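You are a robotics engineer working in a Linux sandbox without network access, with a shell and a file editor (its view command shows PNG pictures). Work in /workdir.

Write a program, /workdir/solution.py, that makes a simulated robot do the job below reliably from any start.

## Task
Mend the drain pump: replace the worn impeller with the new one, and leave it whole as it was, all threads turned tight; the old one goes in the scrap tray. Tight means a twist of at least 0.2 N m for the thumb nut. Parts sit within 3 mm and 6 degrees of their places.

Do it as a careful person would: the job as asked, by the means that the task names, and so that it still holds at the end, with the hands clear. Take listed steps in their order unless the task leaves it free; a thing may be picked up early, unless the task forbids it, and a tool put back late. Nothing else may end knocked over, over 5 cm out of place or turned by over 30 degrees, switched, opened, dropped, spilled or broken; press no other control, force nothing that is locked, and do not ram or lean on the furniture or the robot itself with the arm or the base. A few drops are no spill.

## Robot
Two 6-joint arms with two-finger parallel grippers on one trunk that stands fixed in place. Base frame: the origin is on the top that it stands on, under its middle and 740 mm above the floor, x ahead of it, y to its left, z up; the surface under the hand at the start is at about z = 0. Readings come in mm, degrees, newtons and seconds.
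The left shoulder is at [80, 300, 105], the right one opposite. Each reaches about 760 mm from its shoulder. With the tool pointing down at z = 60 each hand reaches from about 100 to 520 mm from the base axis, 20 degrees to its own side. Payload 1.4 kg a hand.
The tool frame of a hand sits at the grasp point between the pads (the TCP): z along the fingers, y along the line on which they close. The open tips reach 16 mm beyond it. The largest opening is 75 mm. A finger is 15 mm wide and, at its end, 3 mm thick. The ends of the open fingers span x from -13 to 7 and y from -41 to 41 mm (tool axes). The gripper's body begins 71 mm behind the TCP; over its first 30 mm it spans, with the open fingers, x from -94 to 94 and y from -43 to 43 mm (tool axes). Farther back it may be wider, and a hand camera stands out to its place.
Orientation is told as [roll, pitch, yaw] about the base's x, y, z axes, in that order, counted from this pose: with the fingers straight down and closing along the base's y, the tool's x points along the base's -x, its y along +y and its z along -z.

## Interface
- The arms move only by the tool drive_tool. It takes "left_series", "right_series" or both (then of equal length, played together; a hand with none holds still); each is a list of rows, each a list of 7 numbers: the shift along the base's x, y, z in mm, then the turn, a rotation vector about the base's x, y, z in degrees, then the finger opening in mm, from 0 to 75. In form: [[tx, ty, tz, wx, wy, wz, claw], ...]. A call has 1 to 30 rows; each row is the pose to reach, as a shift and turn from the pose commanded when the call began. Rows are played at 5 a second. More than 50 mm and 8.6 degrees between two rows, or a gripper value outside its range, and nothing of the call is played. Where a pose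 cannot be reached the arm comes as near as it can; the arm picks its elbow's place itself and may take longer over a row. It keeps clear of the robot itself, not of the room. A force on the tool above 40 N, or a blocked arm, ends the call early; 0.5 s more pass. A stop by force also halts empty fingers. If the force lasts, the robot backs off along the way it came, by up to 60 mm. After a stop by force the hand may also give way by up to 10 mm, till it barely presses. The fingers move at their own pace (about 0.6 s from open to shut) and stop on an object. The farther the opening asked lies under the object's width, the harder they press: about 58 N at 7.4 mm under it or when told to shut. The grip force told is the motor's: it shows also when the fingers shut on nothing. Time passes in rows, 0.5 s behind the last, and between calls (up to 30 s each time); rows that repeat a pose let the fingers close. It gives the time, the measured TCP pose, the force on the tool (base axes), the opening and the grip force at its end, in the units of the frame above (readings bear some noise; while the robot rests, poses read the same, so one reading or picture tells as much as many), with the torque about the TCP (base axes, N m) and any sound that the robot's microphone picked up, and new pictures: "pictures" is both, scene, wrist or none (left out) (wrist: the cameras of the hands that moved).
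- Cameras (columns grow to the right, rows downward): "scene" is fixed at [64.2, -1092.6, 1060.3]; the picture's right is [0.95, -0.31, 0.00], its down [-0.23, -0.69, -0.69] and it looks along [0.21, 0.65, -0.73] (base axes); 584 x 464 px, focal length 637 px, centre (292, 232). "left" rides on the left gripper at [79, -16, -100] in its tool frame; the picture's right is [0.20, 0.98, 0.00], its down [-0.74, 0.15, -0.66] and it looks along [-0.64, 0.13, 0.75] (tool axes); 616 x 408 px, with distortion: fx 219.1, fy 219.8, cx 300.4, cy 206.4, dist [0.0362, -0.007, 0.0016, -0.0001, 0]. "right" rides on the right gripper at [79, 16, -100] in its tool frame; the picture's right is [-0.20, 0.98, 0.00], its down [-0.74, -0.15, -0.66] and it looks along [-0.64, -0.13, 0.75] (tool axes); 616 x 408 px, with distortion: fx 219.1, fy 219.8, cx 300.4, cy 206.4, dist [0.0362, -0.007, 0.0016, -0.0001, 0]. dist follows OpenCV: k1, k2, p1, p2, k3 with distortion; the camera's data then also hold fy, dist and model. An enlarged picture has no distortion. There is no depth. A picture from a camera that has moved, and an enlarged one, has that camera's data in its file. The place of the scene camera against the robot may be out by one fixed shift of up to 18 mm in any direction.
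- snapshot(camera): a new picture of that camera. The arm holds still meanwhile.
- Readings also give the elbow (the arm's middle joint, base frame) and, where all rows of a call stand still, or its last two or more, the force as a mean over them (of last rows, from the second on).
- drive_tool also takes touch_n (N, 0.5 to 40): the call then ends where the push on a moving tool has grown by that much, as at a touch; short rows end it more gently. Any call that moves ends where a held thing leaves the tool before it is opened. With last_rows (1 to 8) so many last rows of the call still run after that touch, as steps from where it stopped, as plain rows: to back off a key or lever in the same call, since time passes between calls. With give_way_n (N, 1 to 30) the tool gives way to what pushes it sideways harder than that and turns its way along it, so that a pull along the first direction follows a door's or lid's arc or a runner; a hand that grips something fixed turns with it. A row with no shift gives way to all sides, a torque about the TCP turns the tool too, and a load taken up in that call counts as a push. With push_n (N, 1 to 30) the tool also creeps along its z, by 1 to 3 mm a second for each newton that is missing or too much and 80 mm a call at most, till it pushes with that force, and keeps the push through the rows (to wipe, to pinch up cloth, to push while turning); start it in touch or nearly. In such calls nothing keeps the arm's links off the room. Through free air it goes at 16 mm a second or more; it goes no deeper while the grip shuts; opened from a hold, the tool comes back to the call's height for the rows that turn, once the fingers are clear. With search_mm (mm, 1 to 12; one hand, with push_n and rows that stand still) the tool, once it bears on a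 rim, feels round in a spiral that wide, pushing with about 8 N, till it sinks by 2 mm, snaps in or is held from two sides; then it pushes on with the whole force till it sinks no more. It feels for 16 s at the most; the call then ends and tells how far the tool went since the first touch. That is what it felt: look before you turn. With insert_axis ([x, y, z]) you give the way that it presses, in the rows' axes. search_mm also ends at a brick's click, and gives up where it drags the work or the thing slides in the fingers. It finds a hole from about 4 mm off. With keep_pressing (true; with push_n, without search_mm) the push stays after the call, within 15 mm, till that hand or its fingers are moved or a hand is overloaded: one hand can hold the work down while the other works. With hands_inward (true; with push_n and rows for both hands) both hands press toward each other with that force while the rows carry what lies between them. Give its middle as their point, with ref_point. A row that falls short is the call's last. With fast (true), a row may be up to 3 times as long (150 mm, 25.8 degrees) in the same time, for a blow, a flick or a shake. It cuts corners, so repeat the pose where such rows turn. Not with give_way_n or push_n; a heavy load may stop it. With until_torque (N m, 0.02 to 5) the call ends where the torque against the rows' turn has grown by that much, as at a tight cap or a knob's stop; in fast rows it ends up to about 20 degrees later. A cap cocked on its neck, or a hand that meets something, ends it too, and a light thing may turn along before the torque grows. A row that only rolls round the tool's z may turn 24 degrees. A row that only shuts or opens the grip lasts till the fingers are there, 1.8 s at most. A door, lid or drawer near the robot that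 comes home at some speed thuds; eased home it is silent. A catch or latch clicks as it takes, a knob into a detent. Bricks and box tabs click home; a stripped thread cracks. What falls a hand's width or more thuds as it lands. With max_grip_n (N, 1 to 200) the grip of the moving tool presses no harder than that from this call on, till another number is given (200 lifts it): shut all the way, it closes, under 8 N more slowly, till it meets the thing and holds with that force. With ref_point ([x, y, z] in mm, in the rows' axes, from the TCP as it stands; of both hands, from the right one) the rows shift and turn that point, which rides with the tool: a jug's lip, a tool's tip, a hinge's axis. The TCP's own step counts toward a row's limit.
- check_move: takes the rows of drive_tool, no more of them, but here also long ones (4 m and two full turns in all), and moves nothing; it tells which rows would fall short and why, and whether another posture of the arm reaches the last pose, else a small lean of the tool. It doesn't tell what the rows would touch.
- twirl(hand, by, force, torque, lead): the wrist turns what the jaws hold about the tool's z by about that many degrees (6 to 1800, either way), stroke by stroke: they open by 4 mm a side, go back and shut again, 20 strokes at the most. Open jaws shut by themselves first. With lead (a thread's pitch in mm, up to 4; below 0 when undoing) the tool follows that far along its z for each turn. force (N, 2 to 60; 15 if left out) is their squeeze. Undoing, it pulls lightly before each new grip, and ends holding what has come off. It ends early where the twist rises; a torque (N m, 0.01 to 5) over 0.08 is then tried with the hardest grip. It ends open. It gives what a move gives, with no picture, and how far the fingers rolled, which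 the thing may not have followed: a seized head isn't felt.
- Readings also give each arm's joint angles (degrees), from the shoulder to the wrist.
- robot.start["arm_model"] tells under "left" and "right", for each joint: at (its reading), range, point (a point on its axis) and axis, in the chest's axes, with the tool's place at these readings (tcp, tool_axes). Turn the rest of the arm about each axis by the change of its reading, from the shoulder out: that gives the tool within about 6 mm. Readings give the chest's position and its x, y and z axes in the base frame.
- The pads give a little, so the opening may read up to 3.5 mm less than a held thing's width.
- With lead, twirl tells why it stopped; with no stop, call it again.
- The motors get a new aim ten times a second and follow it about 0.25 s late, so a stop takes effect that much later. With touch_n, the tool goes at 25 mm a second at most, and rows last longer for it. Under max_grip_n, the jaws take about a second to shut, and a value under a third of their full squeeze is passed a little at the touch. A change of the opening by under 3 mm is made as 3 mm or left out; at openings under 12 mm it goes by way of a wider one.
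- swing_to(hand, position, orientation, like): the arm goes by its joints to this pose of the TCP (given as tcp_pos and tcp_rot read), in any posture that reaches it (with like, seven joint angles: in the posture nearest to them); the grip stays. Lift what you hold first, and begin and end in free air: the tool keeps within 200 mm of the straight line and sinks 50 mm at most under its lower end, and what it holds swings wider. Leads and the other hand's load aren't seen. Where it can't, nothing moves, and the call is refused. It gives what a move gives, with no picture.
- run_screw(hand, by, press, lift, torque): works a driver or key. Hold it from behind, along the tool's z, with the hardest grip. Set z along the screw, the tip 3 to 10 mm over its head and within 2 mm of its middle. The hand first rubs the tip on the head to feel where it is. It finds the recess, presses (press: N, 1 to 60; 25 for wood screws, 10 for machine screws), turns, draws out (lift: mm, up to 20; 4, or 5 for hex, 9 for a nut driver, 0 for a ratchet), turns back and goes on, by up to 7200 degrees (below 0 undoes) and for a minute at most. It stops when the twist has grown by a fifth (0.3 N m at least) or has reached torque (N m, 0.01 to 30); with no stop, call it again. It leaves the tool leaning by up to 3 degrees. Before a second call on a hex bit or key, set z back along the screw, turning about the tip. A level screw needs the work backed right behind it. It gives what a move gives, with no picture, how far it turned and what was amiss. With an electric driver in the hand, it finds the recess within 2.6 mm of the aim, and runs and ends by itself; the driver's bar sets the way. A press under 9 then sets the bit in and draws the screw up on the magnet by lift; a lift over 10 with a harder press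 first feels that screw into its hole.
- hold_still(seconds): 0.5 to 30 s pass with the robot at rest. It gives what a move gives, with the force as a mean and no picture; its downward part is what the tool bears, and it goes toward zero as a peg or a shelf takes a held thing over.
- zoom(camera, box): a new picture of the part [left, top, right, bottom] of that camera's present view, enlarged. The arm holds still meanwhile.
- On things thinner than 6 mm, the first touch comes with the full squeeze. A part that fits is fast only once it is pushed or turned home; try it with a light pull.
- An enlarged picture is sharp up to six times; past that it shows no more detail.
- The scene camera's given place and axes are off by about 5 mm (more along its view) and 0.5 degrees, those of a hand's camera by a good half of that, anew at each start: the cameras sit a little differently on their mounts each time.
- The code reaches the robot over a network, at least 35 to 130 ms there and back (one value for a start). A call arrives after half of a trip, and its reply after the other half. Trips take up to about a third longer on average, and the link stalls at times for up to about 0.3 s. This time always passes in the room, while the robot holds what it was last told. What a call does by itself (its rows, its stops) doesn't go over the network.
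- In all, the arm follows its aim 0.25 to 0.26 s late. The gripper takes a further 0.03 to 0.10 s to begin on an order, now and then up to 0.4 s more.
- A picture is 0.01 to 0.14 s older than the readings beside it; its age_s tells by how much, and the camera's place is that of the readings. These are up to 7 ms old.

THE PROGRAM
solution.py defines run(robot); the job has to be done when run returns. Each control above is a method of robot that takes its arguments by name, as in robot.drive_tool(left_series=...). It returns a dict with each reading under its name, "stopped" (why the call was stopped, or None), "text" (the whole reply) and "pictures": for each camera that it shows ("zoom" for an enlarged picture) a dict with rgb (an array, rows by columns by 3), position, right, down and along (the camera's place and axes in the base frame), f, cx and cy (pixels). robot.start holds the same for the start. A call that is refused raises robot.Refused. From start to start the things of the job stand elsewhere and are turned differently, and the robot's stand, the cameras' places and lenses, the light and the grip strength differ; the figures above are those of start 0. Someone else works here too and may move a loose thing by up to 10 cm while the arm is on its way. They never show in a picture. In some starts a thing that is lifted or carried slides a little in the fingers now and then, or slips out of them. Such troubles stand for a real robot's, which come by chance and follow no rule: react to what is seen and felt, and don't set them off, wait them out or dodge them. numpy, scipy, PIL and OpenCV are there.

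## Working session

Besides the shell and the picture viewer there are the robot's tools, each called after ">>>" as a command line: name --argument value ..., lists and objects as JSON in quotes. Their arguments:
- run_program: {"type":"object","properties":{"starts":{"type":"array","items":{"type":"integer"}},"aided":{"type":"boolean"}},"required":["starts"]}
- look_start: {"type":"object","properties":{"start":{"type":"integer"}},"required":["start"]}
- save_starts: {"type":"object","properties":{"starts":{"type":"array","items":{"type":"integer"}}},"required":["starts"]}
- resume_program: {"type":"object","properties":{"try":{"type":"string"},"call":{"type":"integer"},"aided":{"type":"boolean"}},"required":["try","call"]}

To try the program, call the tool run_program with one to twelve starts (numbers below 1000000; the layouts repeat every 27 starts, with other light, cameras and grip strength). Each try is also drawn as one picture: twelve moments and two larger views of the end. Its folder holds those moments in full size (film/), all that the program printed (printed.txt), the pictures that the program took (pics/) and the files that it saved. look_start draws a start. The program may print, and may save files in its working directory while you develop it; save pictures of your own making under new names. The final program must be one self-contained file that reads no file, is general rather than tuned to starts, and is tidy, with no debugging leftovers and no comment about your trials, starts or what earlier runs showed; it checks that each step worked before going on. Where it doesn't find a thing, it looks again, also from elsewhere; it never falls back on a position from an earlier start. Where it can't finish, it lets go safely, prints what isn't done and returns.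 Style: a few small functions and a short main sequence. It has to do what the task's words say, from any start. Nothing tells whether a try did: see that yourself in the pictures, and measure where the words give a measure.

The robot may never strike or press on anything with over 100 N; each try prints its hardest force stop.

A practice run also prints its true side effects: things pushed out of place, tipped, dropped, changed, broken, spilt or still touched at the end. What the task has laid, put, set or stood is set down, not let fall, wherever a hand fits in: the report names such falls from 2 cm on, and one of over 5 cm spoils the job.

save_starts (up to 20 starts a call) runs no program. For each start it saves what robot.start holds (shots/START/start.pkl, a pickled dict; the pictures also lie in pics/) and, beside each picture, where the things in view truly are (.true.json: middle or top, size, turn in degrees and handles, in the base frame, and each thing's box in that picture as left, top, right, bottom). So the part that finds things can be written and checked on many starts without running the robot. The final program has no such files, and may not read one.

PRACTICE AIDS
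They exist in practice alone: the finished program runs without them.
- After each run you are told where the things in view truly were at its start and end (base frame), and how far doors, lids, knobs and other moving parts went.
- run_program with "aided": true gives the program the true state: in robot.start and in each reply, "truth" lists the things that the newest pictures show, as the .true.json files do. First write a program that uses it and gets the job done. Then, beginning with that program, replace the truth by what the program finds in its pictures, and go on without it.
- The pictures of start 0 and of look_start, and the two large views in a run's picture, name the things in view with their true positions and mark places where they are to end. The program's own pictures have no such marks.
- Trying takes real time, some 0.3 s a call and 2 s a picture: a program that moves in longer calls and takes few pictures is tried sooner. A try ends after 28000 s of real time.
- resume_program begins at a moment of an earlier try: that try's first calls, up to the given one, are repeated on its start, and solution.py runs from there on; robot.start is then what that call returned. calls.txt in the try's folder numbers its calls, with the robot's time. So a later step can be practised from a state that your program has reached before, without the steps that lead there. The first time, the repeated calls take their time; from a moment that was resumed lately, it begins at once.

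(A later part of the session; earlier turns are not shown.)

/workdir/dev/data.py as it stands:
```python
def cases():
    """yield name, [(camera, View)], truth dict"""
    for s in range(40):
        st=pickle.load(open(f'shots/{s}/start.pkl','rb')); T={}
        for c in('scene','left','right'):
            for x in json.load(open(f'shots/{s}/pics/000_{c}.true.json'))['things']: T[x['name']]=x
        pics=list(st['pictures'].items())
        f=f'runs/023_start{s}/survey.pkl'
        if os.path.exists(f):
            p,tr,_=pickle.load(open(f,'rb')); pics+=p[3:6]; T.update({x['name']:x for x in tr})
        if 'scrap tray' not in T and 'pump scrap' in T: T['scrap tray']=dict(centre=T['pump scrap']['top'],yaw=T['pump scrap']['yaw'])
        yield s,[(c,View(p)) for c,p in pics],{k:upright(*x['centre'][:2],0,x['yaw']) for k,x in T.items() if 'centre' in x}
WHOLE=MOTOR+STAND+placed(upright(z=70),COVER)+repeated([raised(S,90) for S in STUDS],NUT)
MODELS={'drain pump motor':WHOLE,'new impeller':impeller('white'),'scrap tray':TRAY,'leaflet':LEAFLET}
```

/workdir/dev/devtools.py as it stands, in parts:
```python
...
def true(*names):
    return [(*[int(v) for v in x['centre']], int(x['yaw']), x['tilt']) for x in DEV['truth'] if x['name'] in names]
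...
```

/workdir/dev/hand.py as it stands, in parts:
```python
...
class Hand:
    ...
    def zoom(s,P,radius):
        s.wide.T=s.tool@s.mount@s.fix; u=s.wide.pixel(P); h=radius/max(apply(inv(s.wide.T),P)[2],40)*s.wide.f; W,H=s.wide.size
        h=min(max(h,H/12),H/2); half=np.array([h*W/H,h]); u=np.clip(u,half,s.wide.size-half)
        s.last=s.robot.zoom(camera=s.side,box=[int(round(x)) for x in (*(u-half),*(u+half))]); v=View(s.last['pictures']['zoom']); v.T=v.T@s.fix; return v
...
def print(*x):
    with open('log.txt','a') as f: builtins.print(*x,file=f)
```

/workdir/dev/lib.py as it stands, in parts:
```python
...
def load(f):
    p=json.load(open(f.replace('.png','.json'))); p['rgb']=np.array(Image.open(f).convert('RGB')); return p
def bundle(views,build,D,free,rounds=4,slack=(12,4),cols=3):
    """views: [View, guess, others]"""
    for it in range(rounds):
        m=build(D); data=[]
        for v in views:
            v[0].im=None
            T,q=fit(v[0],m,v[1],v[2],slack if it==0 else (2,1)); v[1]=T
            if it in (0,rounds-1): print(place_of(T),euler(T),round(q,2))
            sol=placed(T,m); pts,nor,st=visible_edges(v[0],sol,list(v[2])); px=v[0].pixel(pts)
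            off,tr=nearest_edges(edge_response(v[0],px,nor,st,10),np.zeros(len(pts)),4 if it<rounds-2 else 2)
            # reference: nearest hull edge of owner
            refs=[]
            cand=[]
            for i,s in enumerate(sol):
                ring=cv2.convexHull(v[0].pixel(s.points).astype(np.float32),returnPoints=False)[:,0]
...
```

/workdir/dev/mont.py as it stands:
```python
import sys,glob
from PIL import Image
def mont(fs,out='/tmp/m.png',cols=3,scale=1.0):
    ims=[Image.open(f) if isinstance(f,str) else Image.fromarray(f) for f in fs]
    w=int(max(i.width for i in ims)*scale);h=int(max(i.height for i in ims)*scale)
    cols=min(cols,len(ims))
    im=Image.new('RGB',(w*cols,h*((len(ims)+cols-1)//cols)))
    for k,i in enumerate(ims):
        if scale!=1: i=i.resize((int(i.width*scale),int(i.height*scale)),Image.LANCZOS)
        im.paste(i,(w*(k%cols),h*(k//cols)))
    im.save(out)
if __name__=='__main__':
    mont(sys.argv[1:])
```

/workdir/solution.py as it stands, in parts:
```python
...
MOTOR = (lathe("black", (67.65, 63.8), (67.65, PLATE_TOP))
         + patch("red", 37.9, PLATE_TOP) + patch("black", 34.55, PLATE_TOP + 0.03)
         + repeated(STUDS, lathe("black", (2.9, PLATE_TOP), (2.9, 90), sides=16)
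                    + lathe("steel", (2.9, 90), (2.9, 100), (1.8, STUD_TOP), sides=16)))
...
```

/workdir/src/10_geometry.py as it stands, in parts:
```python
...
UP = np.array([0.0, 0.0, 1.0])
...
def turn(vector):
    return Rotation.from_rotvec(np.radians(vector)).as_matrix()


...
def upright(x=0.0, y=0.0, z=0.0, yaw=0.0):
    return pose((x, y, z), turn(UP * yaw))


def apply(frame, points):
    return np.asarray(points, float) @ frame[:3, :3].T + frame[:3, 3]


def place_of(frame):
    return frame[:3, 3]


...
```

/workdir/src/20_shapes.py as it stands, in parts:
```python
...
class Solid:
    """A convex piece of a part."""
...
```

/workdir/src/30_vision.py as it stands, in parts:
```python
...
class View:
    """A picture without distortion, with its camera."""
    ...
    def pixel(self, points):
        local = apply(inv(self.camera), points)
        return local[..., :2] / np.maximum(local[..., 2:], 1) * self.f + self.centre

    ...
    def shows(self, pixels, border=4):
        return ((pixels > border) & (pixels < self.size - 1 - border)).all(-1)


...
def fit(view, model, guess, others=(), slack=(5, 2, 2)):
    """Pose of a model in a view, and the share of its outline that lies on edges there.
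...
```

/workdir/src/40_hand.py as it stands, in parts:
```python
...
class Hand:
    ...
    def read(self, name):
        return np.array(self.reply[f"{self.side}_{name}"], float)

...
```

```bash
cd /workdir && nproc && free -g && cat shots/13/pics/000_scene.true.json | head -c 3500; echo; ls runs/023_start13 runs/023_start13/pics; python3 -c "
import sys; sys.path.insert(0,'dev')
from mont import mont
mont([f'shots/{s}/pics/000_scene.png' for s in (10,13,16,19,21,24)],cols=3)"
```

```text
2
               total        used        free      shared  buff/cache   available
Mem:               3           0           3           0           0           3
Swap:              0           0           0
{"time_s": 0.0, "things": [{"name": "drain pump motor", "centre": [202.0, 23.0, 51.0], "size": [170.0, 136.0, 102.0], "yaw": -162.0, "tilt": 0, "foot_top_z": [0.0, 102.0], "box": [219, 271, 296, 353]}, {"name": "new impeller", "centre": [167.0, -186.0, 12.0], "size": [60.0, 60.0, 24.0], "yaw": 140.0, "tilt": 0, "foot_top_z": [0.0, 24.0], "box": [344, 325, 375, 351]}, {"name": "pump cover", "centre": [201.0, 26.0, 96.0], "size": [114.0, 137.0, 52.0], "yaw": -162.0, "tilt": 0, "foot_top_z": [70.0, 122.0], "box": [216, 267, 287, 313]}, {"name": "thumb nut", "centre": [220.0, -30.0, 99.0], "size": [26.0, 26.0, 18.0], "yaw": -162.0, "tilt": 0, "foot_top_z": [90.0, 108.0], "box": [275, 270, 289, 283]}, {"name": "thumb nut", "centre": [239.0, 65.0, 99.0], "size": [26.0, 26.0, 18.0], "yaw": -162.0, "tilt": 0, "foot_top_z": [90.0, 108.0], "box": [234, 260, 242, 273]}, {"name": "thumb nut", "centre": [147.0, 34.0, 99.0], "size": [26.0, 26.0, 18.0], "yaw": -162.0, "tilt": 0, "foot_top_z": [90.0, 108.0], "box": [241, 292, 249, 306]}, {"name": "pump scrap", "top": [425.0, 126.0, 4.0], "size":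 [114.0, 114.0], "yaw": -120.0}, {"name": "leaflet", "centre": [425.0, -332.0, 133.0], "size": [420.0, 193.0, 265.0], "yaw": -126.0, "tilt": 0, "foot_top_z": [0.0, 265.0], "box": [329, 119, 557, 329]}, {"name": "scrap tray", "centre": [425.0, 126.0, 14.0], "size": [120.0, 120.0, 28.0], "yaw": -120.0, "tilt": 0, "foot_top_z": [0.0, 28.0], "box": [191, 221, 261, 262]}, {"name": "coiled drain hose", "centre": [686.0, 247.0, 39.0], "size": [192.0, 192.0, 77.0], "yaw": -135.0, "tilt": 0, "foot_top_z": [0.0, 77.0], "box": [164, 152, 237, 201]}, {"name": "tool case", "centre": [-42.0, -495.0, 58.0], "size": [344.0, 154.0, 115.0], "yaw": -47.0, "tilt": 0, "foot_top_z": [0.0, 115.0], "box": [442, 327, 584, 464]}]}
runs/023_start13:
calls.txt
film
film.png
fit001.jpg
fit002.jpg
fit003.jpg
fit004.jpg
log.txt
pics
printed.txt
solution.py
survey.pkl

runs/023_start13/pics:
000_left.json
000_left.png
000_right.json
000_right.png
000_scene.json
000_scene.png
003_left.json
003_left.png
004_zoom.json
004_zoom.png
008_right.json
008_right.png
009_zoom.json
009_zoom.png
010_scene.json
010_scene.png
012_left.json
012_left.png
013_zoom.json
013_zoom.png
015_right.json
015_right.png
016_zoom.json
016_zoom.png
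017_scene.json
017_scene.png
```

View /tmp/m.png

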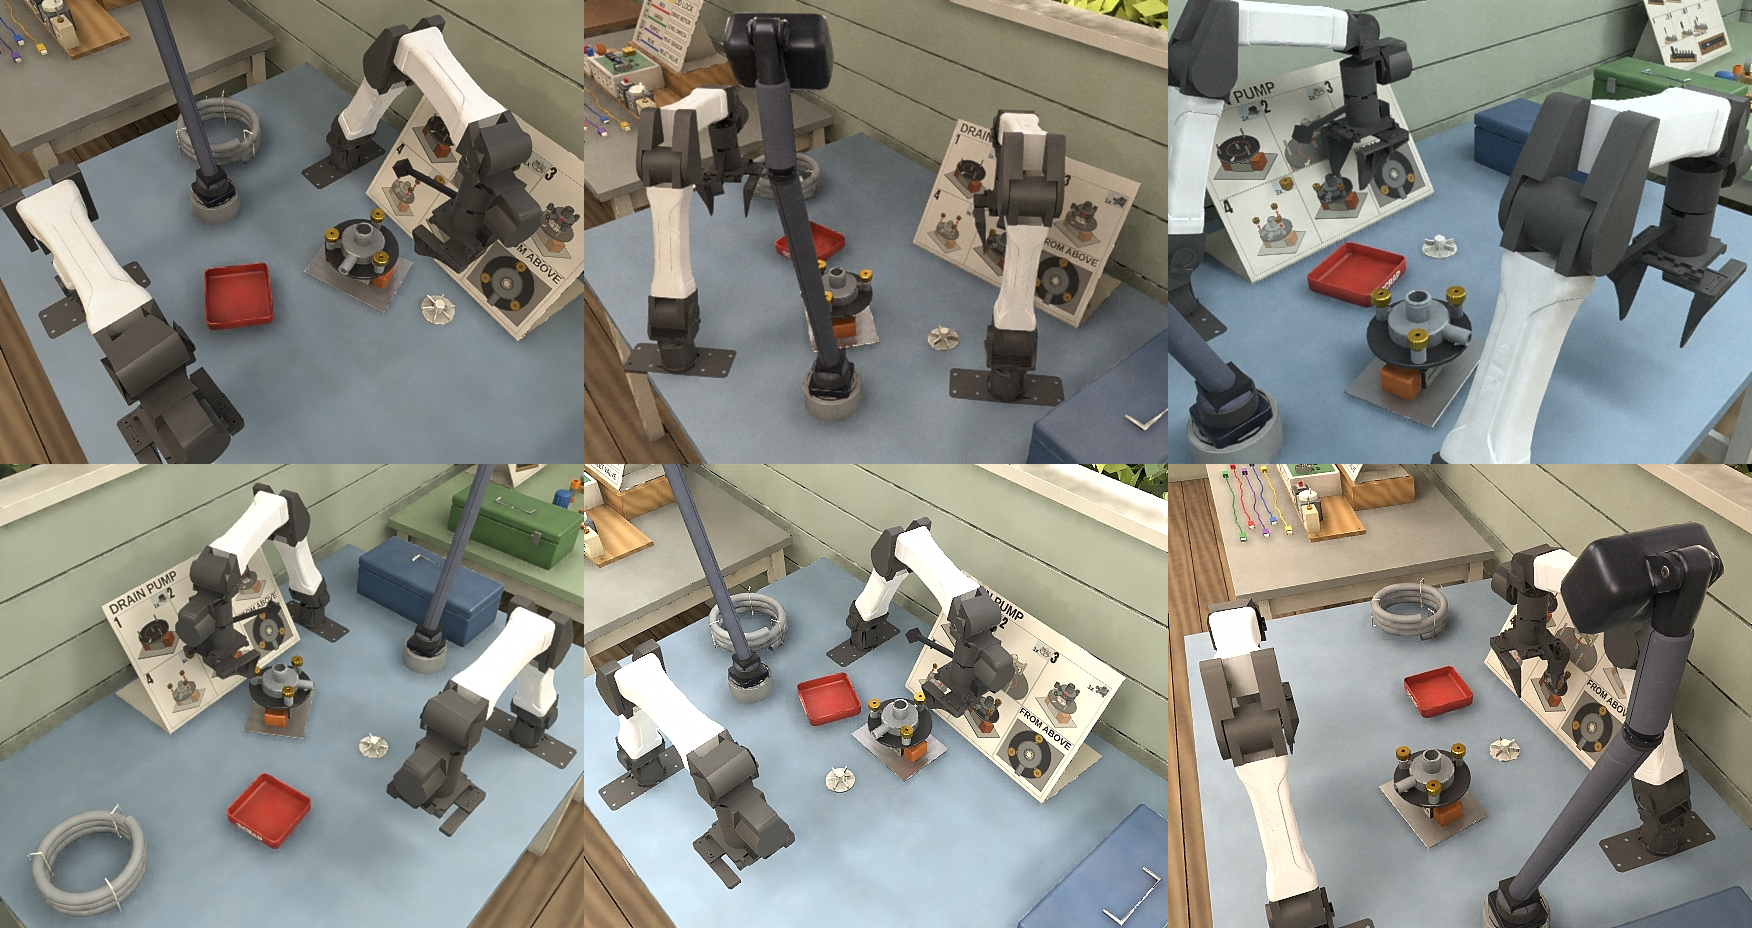

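```bash
cd /workdir && python3 -c "
import sys; sys.path.insert(0,'dev')
from mont import mont
mont([f'runs/023_start{s}/pics/{f}.png' for s in (13,19,5) for f in ('017_scene','012_left','015_right')],cols=3,out='/tmp/m2.png')"
```

```text
Traceback (most recent call last):
  File "<string>", line 4, in <module>
    mont([f'runs/023_start{s}/pics/{f}.png' for s in (13,19,5) for f in ('017_scene','012_left','015_right')],cols=3,out='/tmp/m2.png')
    ~~~~^^^^^^^^^^^^^^^^^^^^^^^^^^^^^^^^^^^^^^^^^^^^^^^^^^^^^^^^^^^^^^^^^^^^^^^^^^^^^^^^^^^^^^^^^^^^^^^^^^^^^^^^^^^^^^^^^^^^^^^^^^^^^^^
  File "/workdir/dev/mont.py", line 4, in mont
    ims=[Image.open(f) if isinstance(f,str) else Image.fromarray(f) for f in fs]
         ~~~~~~~~~~^^^
FileNotFoundError: [Errno 2] No such file or directory: 'runs/023_start19/pics/017_scene.png'
```

View /tmp/m2.png

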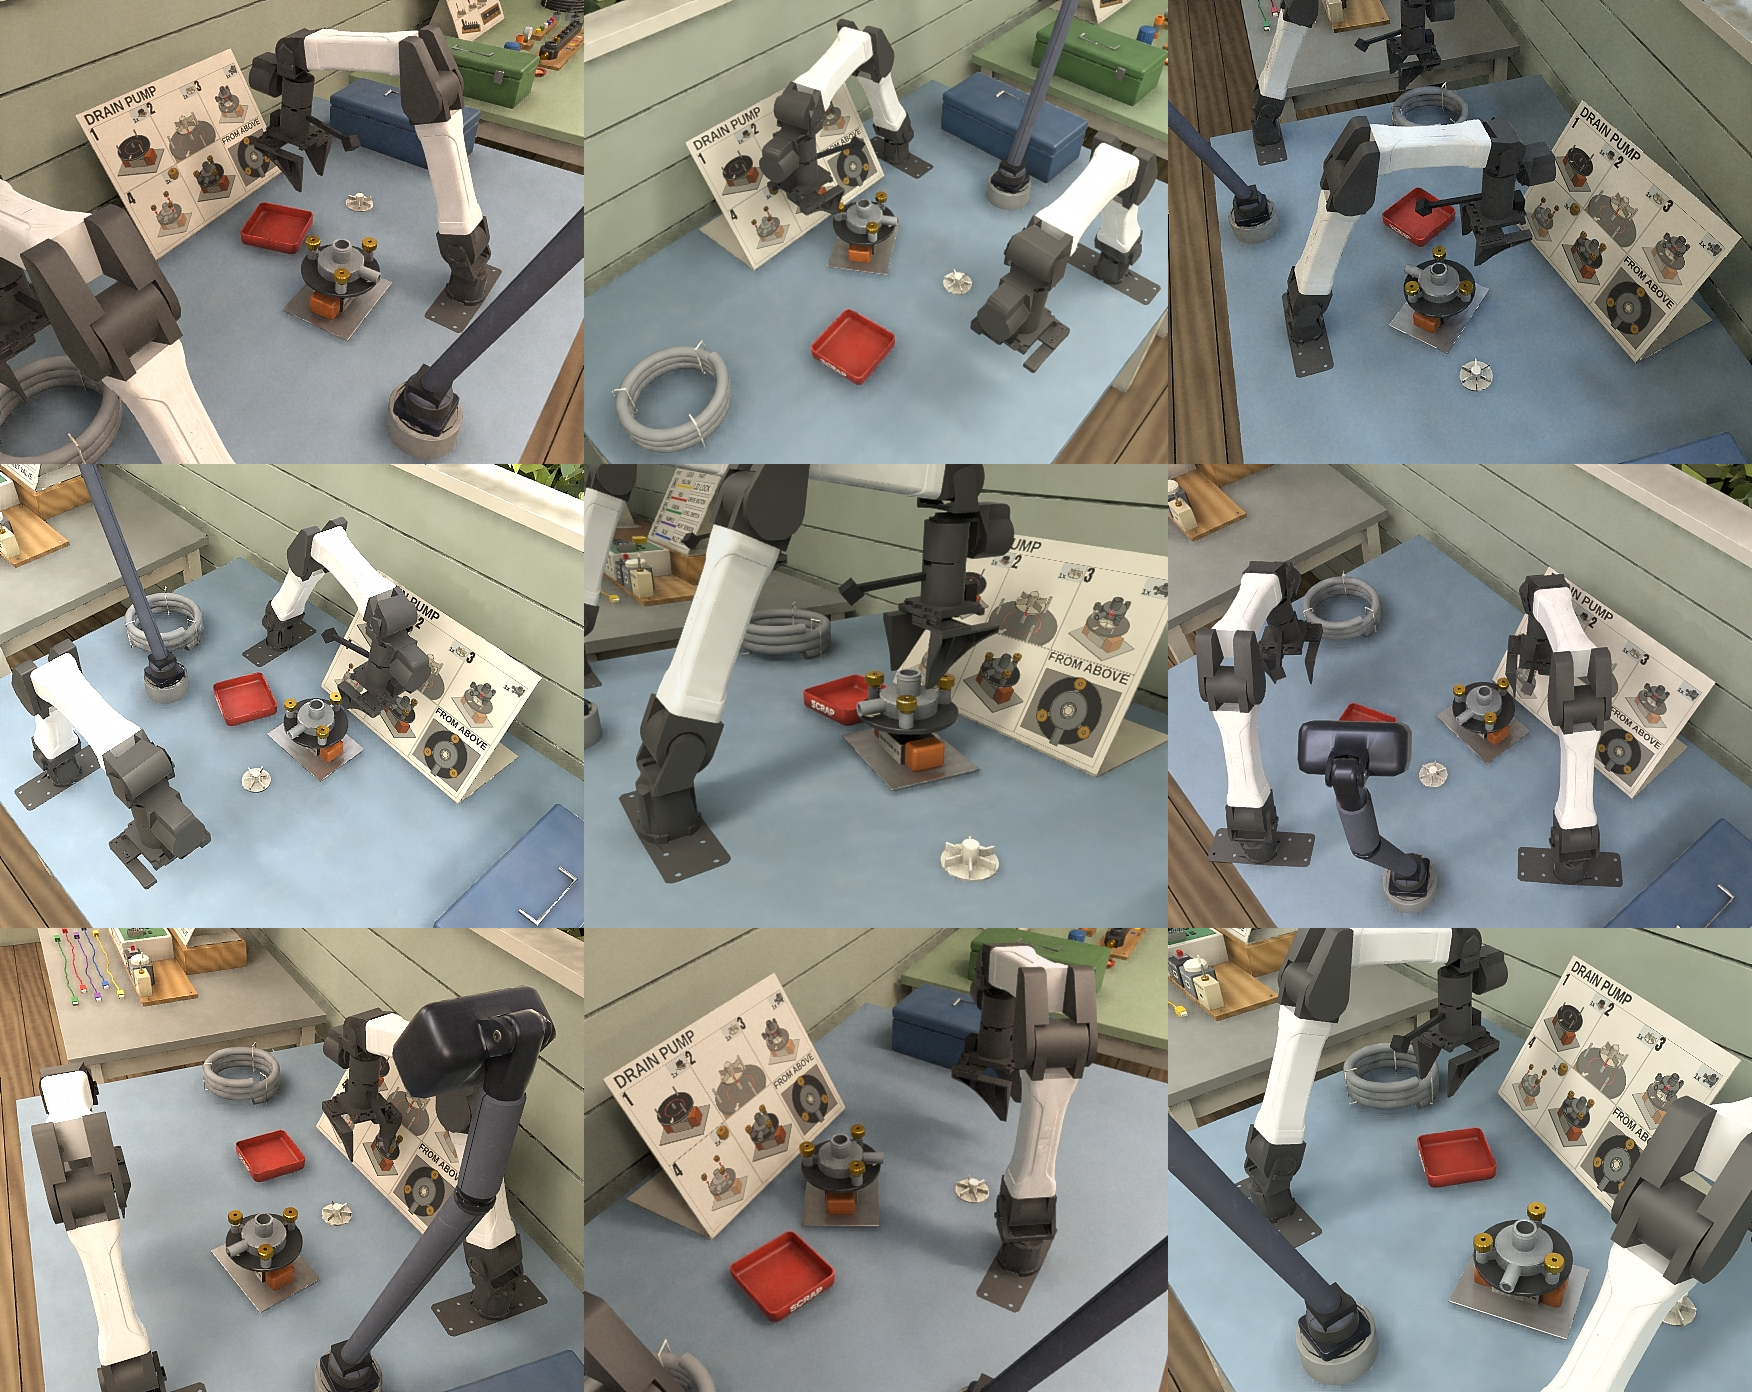

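```bash
cd /workdir && ls runs/016_start58/pics | grep png | tail -18 | tr '\n' ' '; python3 -c "
import sys,glob; sys.path.insert(0,'dev')
from mont import mont
f=sorted(glob.glob('runs/016_start58/pics/*zoom.png'))[-10:-1]
print(f)
mont(f,cols=3,scale=0.85)"
```

```text
224_zoom.png 229_zoom.png 234_zoom.png 240_zoom.png 252_zoom.png 254_zoom.png 267_zoom.png 270_zoom.png 271_zoom.png 274_zoom.png 275_zoom.png 277_zoom.png 278_zoom.png 282_zoom.png 284_zoom.png ['runs/016_start58/pics/254_zoom.png', 'runs/016_start58/pics/267_zoom.png', 'runs/016_start58/pics/270_zoom.png', 'runs/016_start58/pics/271_zoom.png', 'runs/016_start58/pics/274_zoom.png', 'runs/016_start58/pics/275_zoom.png', 'runs/016_start58/pics/277_zoom.png', 'runs/016_start58/pics/278_zoom.png', 'runs/016_start58/pics/282_zoom.png']
```

View /tmp/m.png

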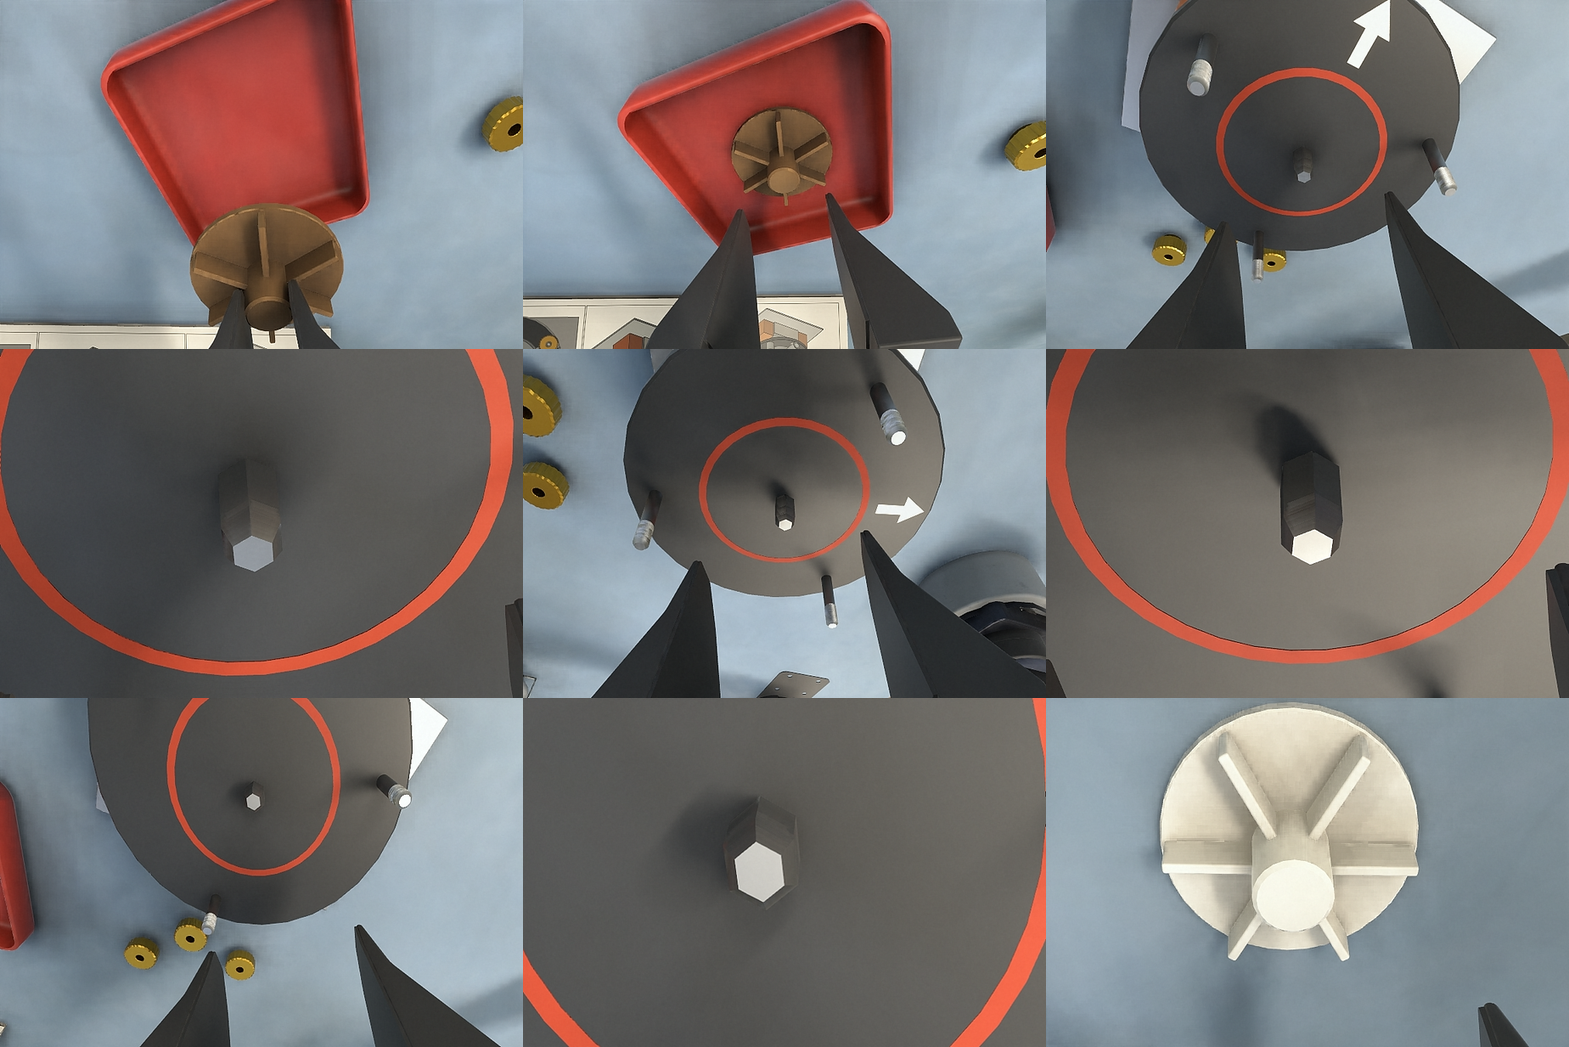

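```bash
cd /workdir && cat > /tmp/t.py <<'EOF'
exec(open('/workdir/dev/lib.py').read())
def tray(D):
    pts=[]
    for half,z in ((D['b'],0),(D['t'],D['h'])):
        for k in range(4):
            for a in (0,30,60,90):
                c=turn(UP*90*k)@np.array([half-D['r'],half-D['r'],0])
                pts.append(c+turn(UP*(90*k+a))@np.array([D['r'],0,0])+UP*z)
    return [Solid('red',pts)]
V=[]
for f in ('254','267'):
    v=View(load(f'runs/016_start58/pics/{f}_zoom.png'))
    V.append([v,upright(402,-208,0,113),[]])
for s,xy,yaw in((10,(224,-88),-29),(13,(425,126),-120),(21,(160,101),-23),(19,(567,34),97)):
    v=View(load(f'shots/{s}/pics/000_scene.png'))
    V.append([v,upright(*xy,0,yaw),[]])
D=dict(b=58,t=60,h=28,r=8)
bundle(V,tray,D,['b','h','r'],slack=(15,2,5))
# shaft height by triangulation of top centre against ring
for f,uv in (('270',((1303-1046)/.85,178/.85)),('274',((785-523)/.85,(524-349)/.85)),('277',(253/.85,(801-698)/.85))):
    v=View(load(f'runs/016_start58/pics/{f}_zoom.png'))
    P,q=fit(v,MOTOR,upright(215,-75,0,-72),[],(15,3,4)); P,q=fit(v,MOTOR,P,[],(3,2,2))
    zs=np.arange(70,100,.1); d=norm(v.pixel(apply(P,[(0,0,z) for z in zs]))-uv,axis=1); print(q,zs[d.argmin()],d.min())
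EOF
python3 /tmp/t.py
```

```text
[ 395.2 -206.9   -2.4] [  1.9   0.7 112.4] 0.73
[ 397.1 -204.6   -1.8] [  1.8   0.2 112.6] 0.81
[220.4 -82.1  -4.5] [  0.1  -0.2 -29.1] 0.66
[422.6 124.6  -4.8] [  -0.2   -0.  -119.8] 0.49
[153.  101.7   1.7] [  0.   -0.2 -23.1] 0.79
[565.6  34.7  -4. ] [-0.2 -0.1 97. ] 0.73
{'b': 59.55, 'h': 20.98, 'r': 11.05}Traceback (most recent call last):
  File "/tmp/t.py", line 18, in <module>
    bundle(V,tray,D,['b','h','r'],slack=(15,2,5))
    ~~~~~~^^^^^^^^^^^^^^^^^^^^^^^^^^^^^^^^^^^^^^^
  File "<string>", line 20, in bundle
  File "/workdir/src/30_vision.py", line 118, in fit
    doubt = np.diag(1.0 / np.repeat(slack, (3, 2, 1)) ** 2)
                          ~~~~~~~~~^^^^^^^^^^^^^^^^^^
    return _wrapfunc(a, 'repeat', repeats, axis=axis)
    return _wrapit(obj, method, *args, **kwds)
    result = getattr(arr, method)(*args, **kwds)
ValueError: operands could not be broadcast together with shape (2,) (3,)
```

View /tmp/m.png

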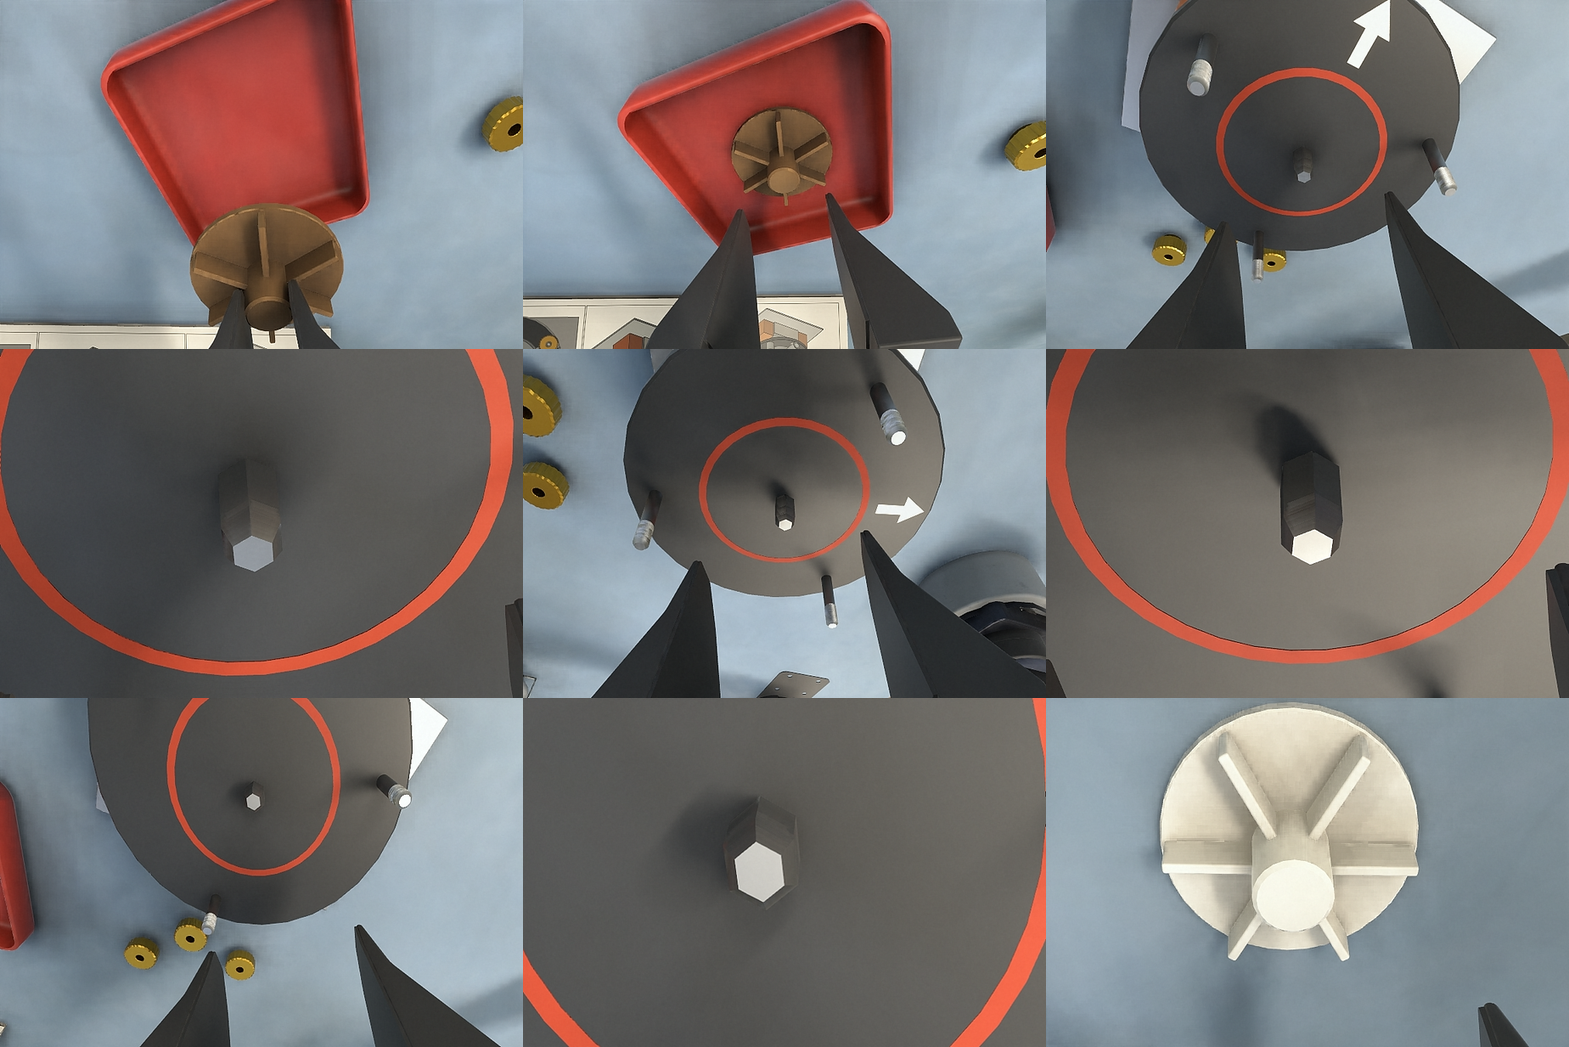

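```bash
cd /workdir && sed -i 's/slack=(12,4)/slack=(12,4,4)/; s/else (2,1))/else (2,1,1))/' dev/lib.py && python3 /tmp/t.py
```

```text
[ 395.2 -206.9   -2.4] [  1.9   0.7 112.4] 0.73
[ 397.1 -204.6   -1.8] [  1.8   0.2 112.6] 0.81
[220.4 -82.1  -4.5] [  0.1  -0.2 -29.1] 0.66
[422.6 124.6  -4.8] [  -0.2   -0.  -119.8] 0.49
[153.  101.7   1.7] [  0.   -0.2 -23.1] 0.79
[565.6  34.7  -4. ] [-0.2 -0.1 97. ] 0.73
{'b': 59.55, 'h': 20.98, 'r': 11.05}
{'b': 59.07, 'h': 22.54, 'r': 11.23}
{'b': 60.34, 'h': 20.11, 'r': 11.44}
[ 396.6 -205.4    0.4] [  2.    1.  112.4] 0.67
[ 398.7 -205.8    3.3] [  2.1   0.7 112.6] 0.66
[218.8 -81.9  -4.1] [  0.3  -0.6 -29. ] 1.0
[423.4 124.4  -3.8] [  -0.1   -0.2 -119.8] 0.39
[152.5 103.2   2.9] [  0.   -0.2 -23.2] 0.37
[563.5  32.   -1.6] [-0.  -0.1 97. ] 1.0
{'b': 60.28, 'h': 20.29, 'r': 11.62}
0.9064587973273942 85.39999999999912 1.404837278441675
0.9084821428571429 84.29999999999919 0.21959420290987372
0.9607329842931938 82.99999999999926 0.6743043972835021
```

View /tmp/m.png

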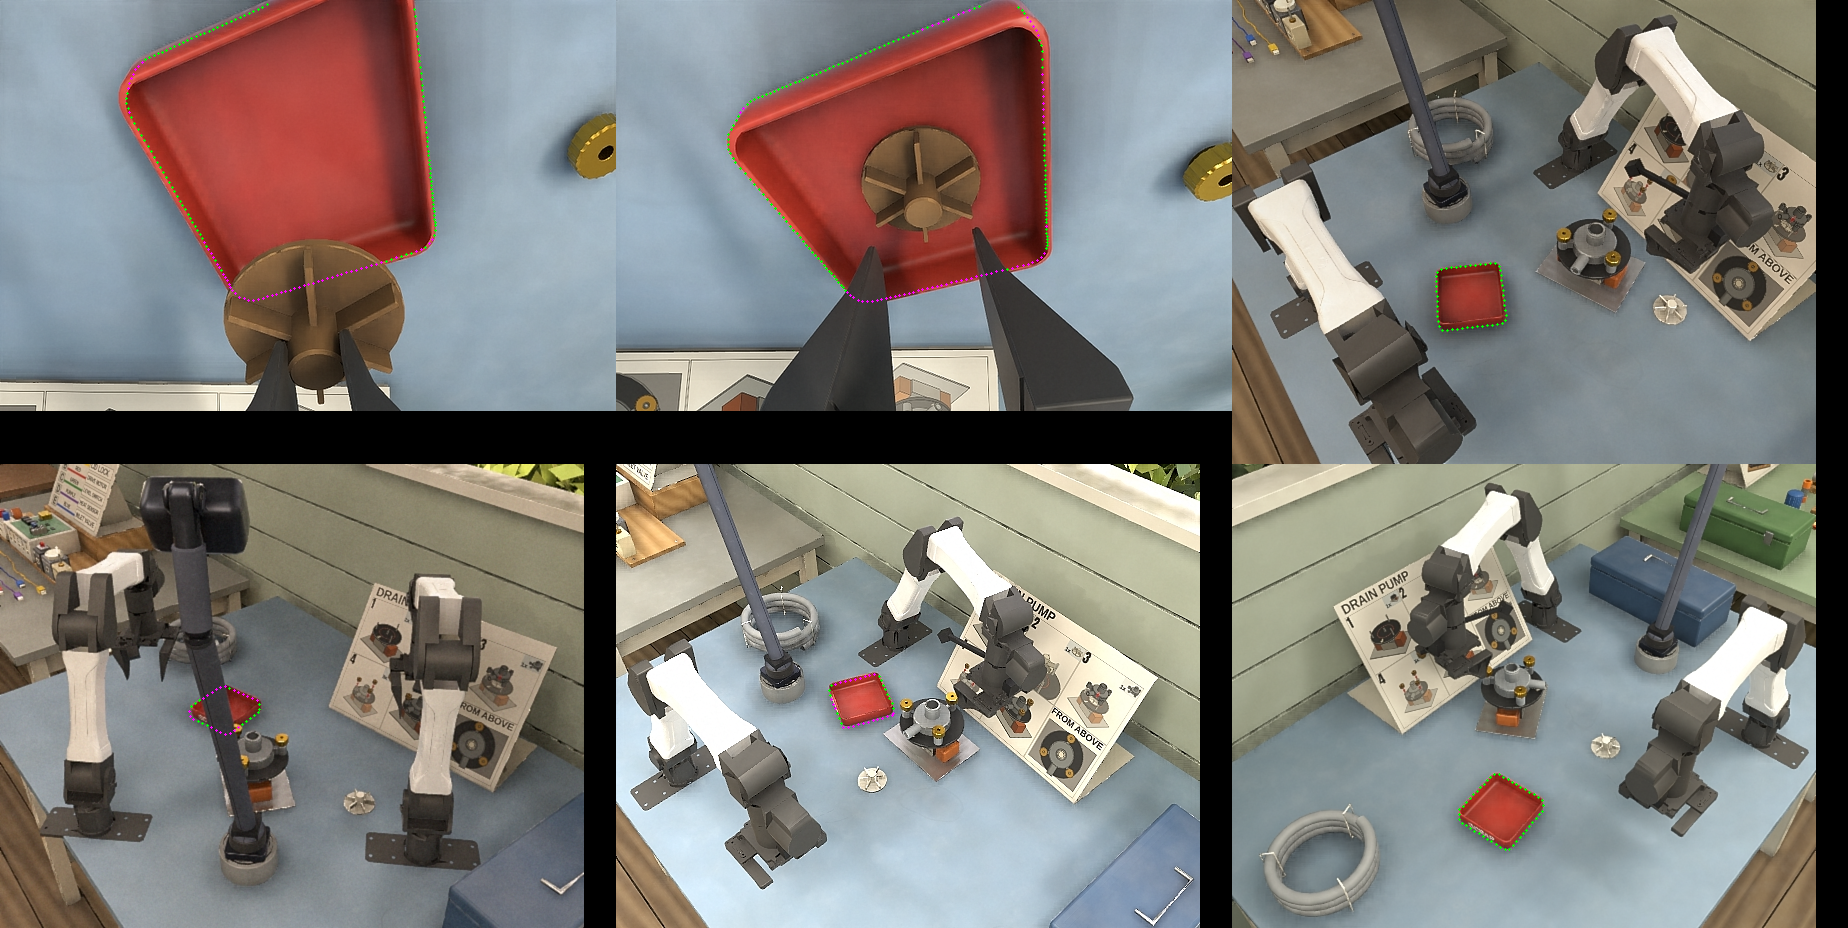

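```bash
cd /workdir && cat > /tmp/t.py <<'EOF'
exec(open('/workdir/dev/lib.py').read())
import pickle
ims=[]
for s in (1,5,9,10,13,14,19,21,23,25):
    pics,tr,_=pickle.load(open(f'runs/023_start{s}/survey.pkl','rb'))
    t=[x for x in tr if x['name']=='scrap tray'][0]
    best=None
    for c,p in pics:
        if c=='scene': continue
        v=View(p); u=v.pixel(np.array(t['centre']))
        if v.shows(u,70):
            d=norm(place_of(v.camera)-t['centre'])
            if best is None or d<best[0]: best=(d,v,u)
    if best:
        d,v,u=best; r=int(100*v.f/d); im=v.rgb.copy()
        T=upright(*t['centre'][:2],0,t['yaw'])
        crop=cv2.resize(im[max(0,int(u[1])-r):int(u[1])+r,max(0,int(u[0])-r):int(u[0])+r],(360,360),interpolation=cv2.INTER_CUBIC); ims.append(crop); print(s,t['size'],d)
mont(ims,cols=5)
EOF
python3 /tmp/t.py
```

```text
9 [120.0, 120.0, 28.0] 228.10372640533518
13 [120.0, 120.0, 28.0] 280.2871920013471Traceback (most recent call last):
  File "/tmp/t.py", line 5, in <module>
    pics,tr,_=pickle.load(open(f'runs/023_start{s}/survey.pkl','rb'))
                          ~~~~^^^^^^^^^^^^^^^^^^^^^^^^^^^^^^^^^^^^^^
FileNotFoundError: [Errno 2] No such file or directory: 'runs/023_start19/survey.pkl'
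```

View /tmp/m.png

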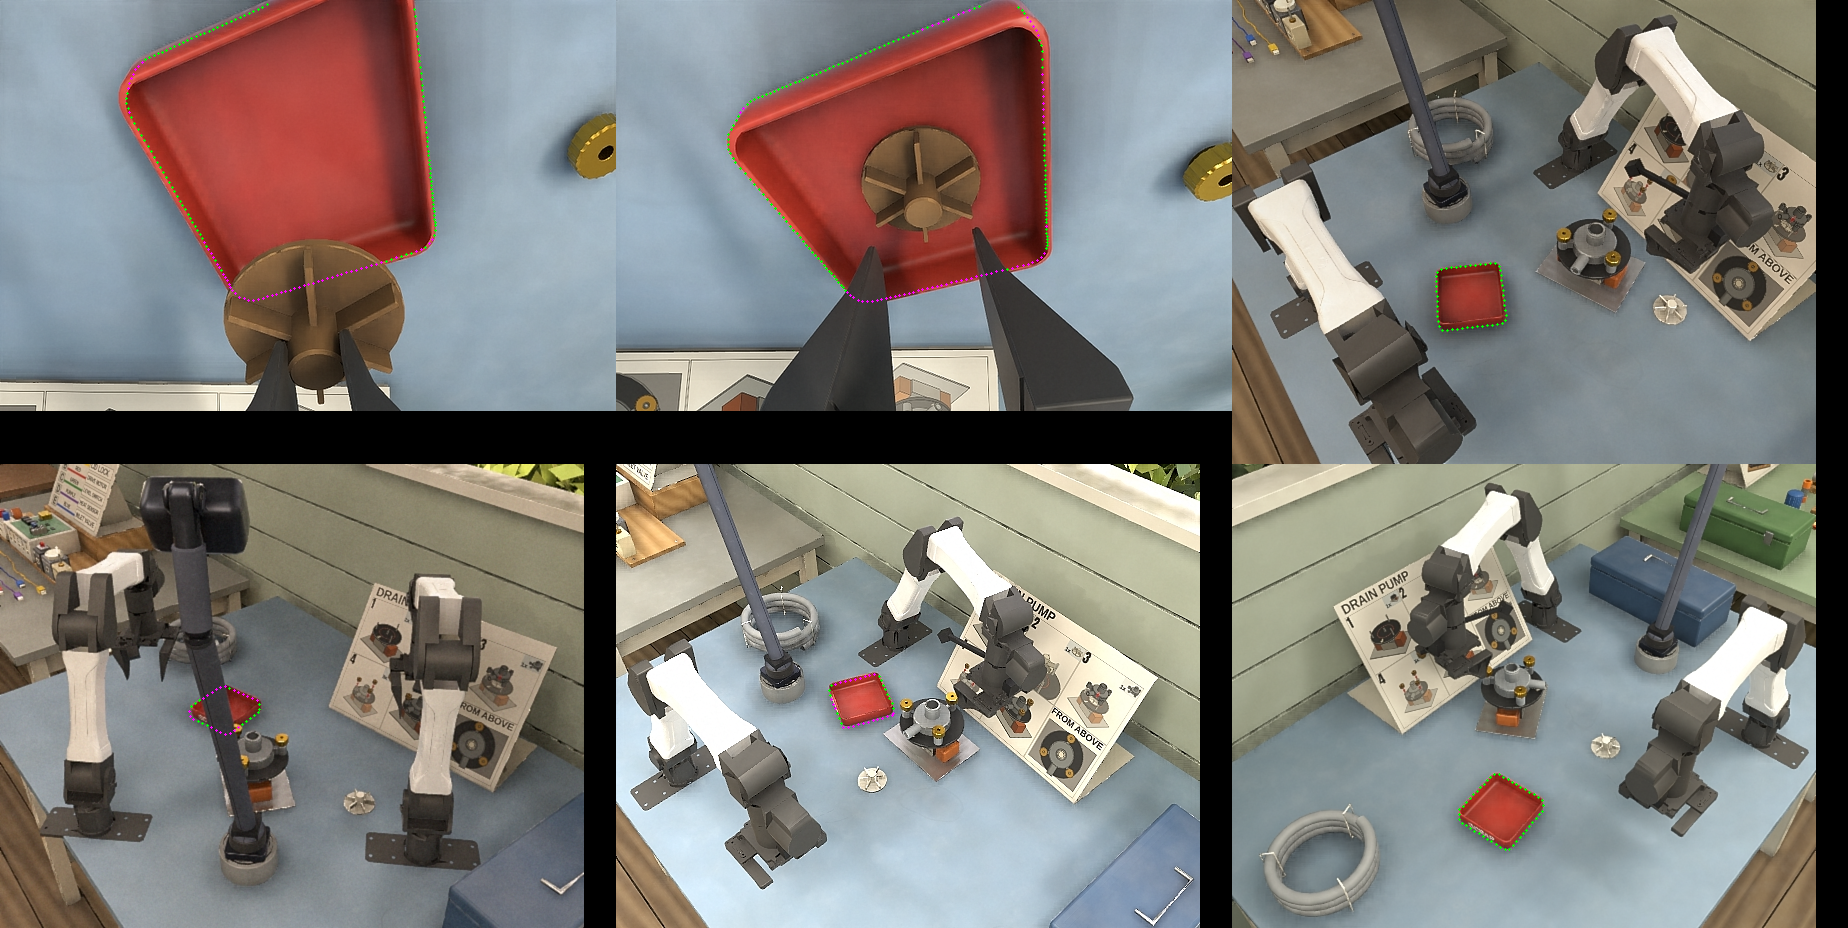

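```bash
cd /workdir && cat > /tmp/t.py <<'EOF'
import json,glob,collections
S=collections.defaultdict(lambda:collections.defaultdict(set))
for s in range(40):
    for f in glob.glob(f'shots/{s}/pics/*.true.json'):
        for x in json.load(open(f))['things']:
            S[x['name']][tuple(x['size'])].add(s)
for n in S:
    print(n,{k:sorted(v) if len(v)<15 else len(v) for k,v in S[n].items()})
EOF
python3 /tmp/t.py; ls runs/023*/survey.pkl
```

```text
drain pump motor {(170.0, 136.0, 102.0): 40}
new impeller {(60.0, 60.0, 24.0): 40}
pump cover {(114.0, 137.0, 52.0): 40}
thumb nut {(26.0, 26.0, 18.0): 40}
pump scrap {(114.0, 114.0): 38}
coiled drain hose {(192.0, 192.0, 77.0): 34}
scrap tray {(120.0, 120.0, 28.0): 36}
leaflet {(420.0, 193.0, 265.0): 26}
tool case {(344.0, 154.0, 115.0): 26}
worn impeller {(60.0, 60.0, 24.0): [11, 15, 19, 20, 22, 38]}
runs/023_start1/survey.pkl
runs/023_start10/survey.pkl
runs/023_start13/survey.pkl
runs/023_start14/survey.pkl
runs/023_start21/survey.pkl
runs/023_start25/survey.pkl
runs/023_start5/survey.pkl
runs/023_start9/survey.pkl
```

```bash
cd /workdir && cat > /tmp/t.py <<'EOF'
exec(open('/workdir/dev/lib.py').read())
exec(open('/workdir/dev/data.py').read())
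def tray(D):
    pts=[]
    for half,z in ((D['b'],0),(D['t'],D['h'])):
        for k in range(4):
            for a in (0,30,60,90):
                c=turn(UP*90*k)@np.array([half-D['r'],half-D['r'],0])
                pts.append(c+turn(UP*(90*k+a))@np.array([D['r'],0,0])+UP*z)
    return [Solid('red',pts)]
ims=[]
M=tray(dict(b=56,t=60,h=28,r=8))
for s,views,T in cases():
    if s>26 or 'scrap tray' not in T: continue
    t=T['scrap tray']
    for c,v in views[:1]:
        if c!='scene': v=dict(views)['scene']
        u=v.pixel(place_of(t))
        if not v.shows(u,50): continue
        v.im=None
        P,q=fit(v,M,t,[],(10,1,2)); r=int(100*v.f/norm(place_of(v.camera)-place_of(t)))
        print(s,place_of(P)-place_of(t),round(q,2),end=' | ')
        ims.append(cv2.resize(v.im[max(0,int(u[1])-r):int(u[1])+r,max(0,int(u[0])-r):int(u[0])+r],(220,220),interpolation=cv2.INTER_CUBIC))
mont(ims,cols=7,out='/tmp/m3.png')
EOF
python3 /tmp/t.py
```

```text
0 [ 0.  -0.4 -0.3] 0.03 | 1 [-1.3 -4.6  1.4] 0.98 | 2 [-0.9  2.2  1.1] 0.28 | 3 [8.  4.  4.4] 0.93 | 4 [0.4 0.4 1. ] 0.31 | 5 [7.3 3.8 4.5] 0.96 | 6 [14.  -0.6  1.6] 0.98 | 7 [ 7.2 -2.5  0.8] 0.93 | 8 [-4.9 -8.1  0.2] 0.92 | 9 [ 0.5  2.4 -0.4] 0.49 | 10 [-1.2  4.5 -4.3] 0.9 | 11 [ 2.9 -0.2 -1.9] 0.9 | 12 [-7.  -3.3 -4.1] 0.98 | 13 [-2.6 -3.  -5.3] 0.58 | 14 [-4.4  3.1 -8.4] 0.95 | 15 [-1.8 -3.7 -1.3] 0.32 | 16 [-2.5  8.6 10. ] 0.29 | 17 [ 0.  -0.5 -0.8] 0.19 | 18 [-1.4 -5.6  1.9] 1.0 | 19 [-0.9  0.7 -3.3] 0.96 | 20 [-2.2 -3.2 -4.6] 1.0 | 21 [-6.3 -0.1  2.8] 0.97 | 22 [ 4.8 -0.1  4.5] 0.62 | 23 [ 5.4 -1.2  3.5] 0.39 | 24 [-1.   6.  -4.1] 0.32 | 25 [-4.3 -8.2  1.9] 0.57 | 26 [10.5 -9.5 -2.7] 0.94 | 
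```

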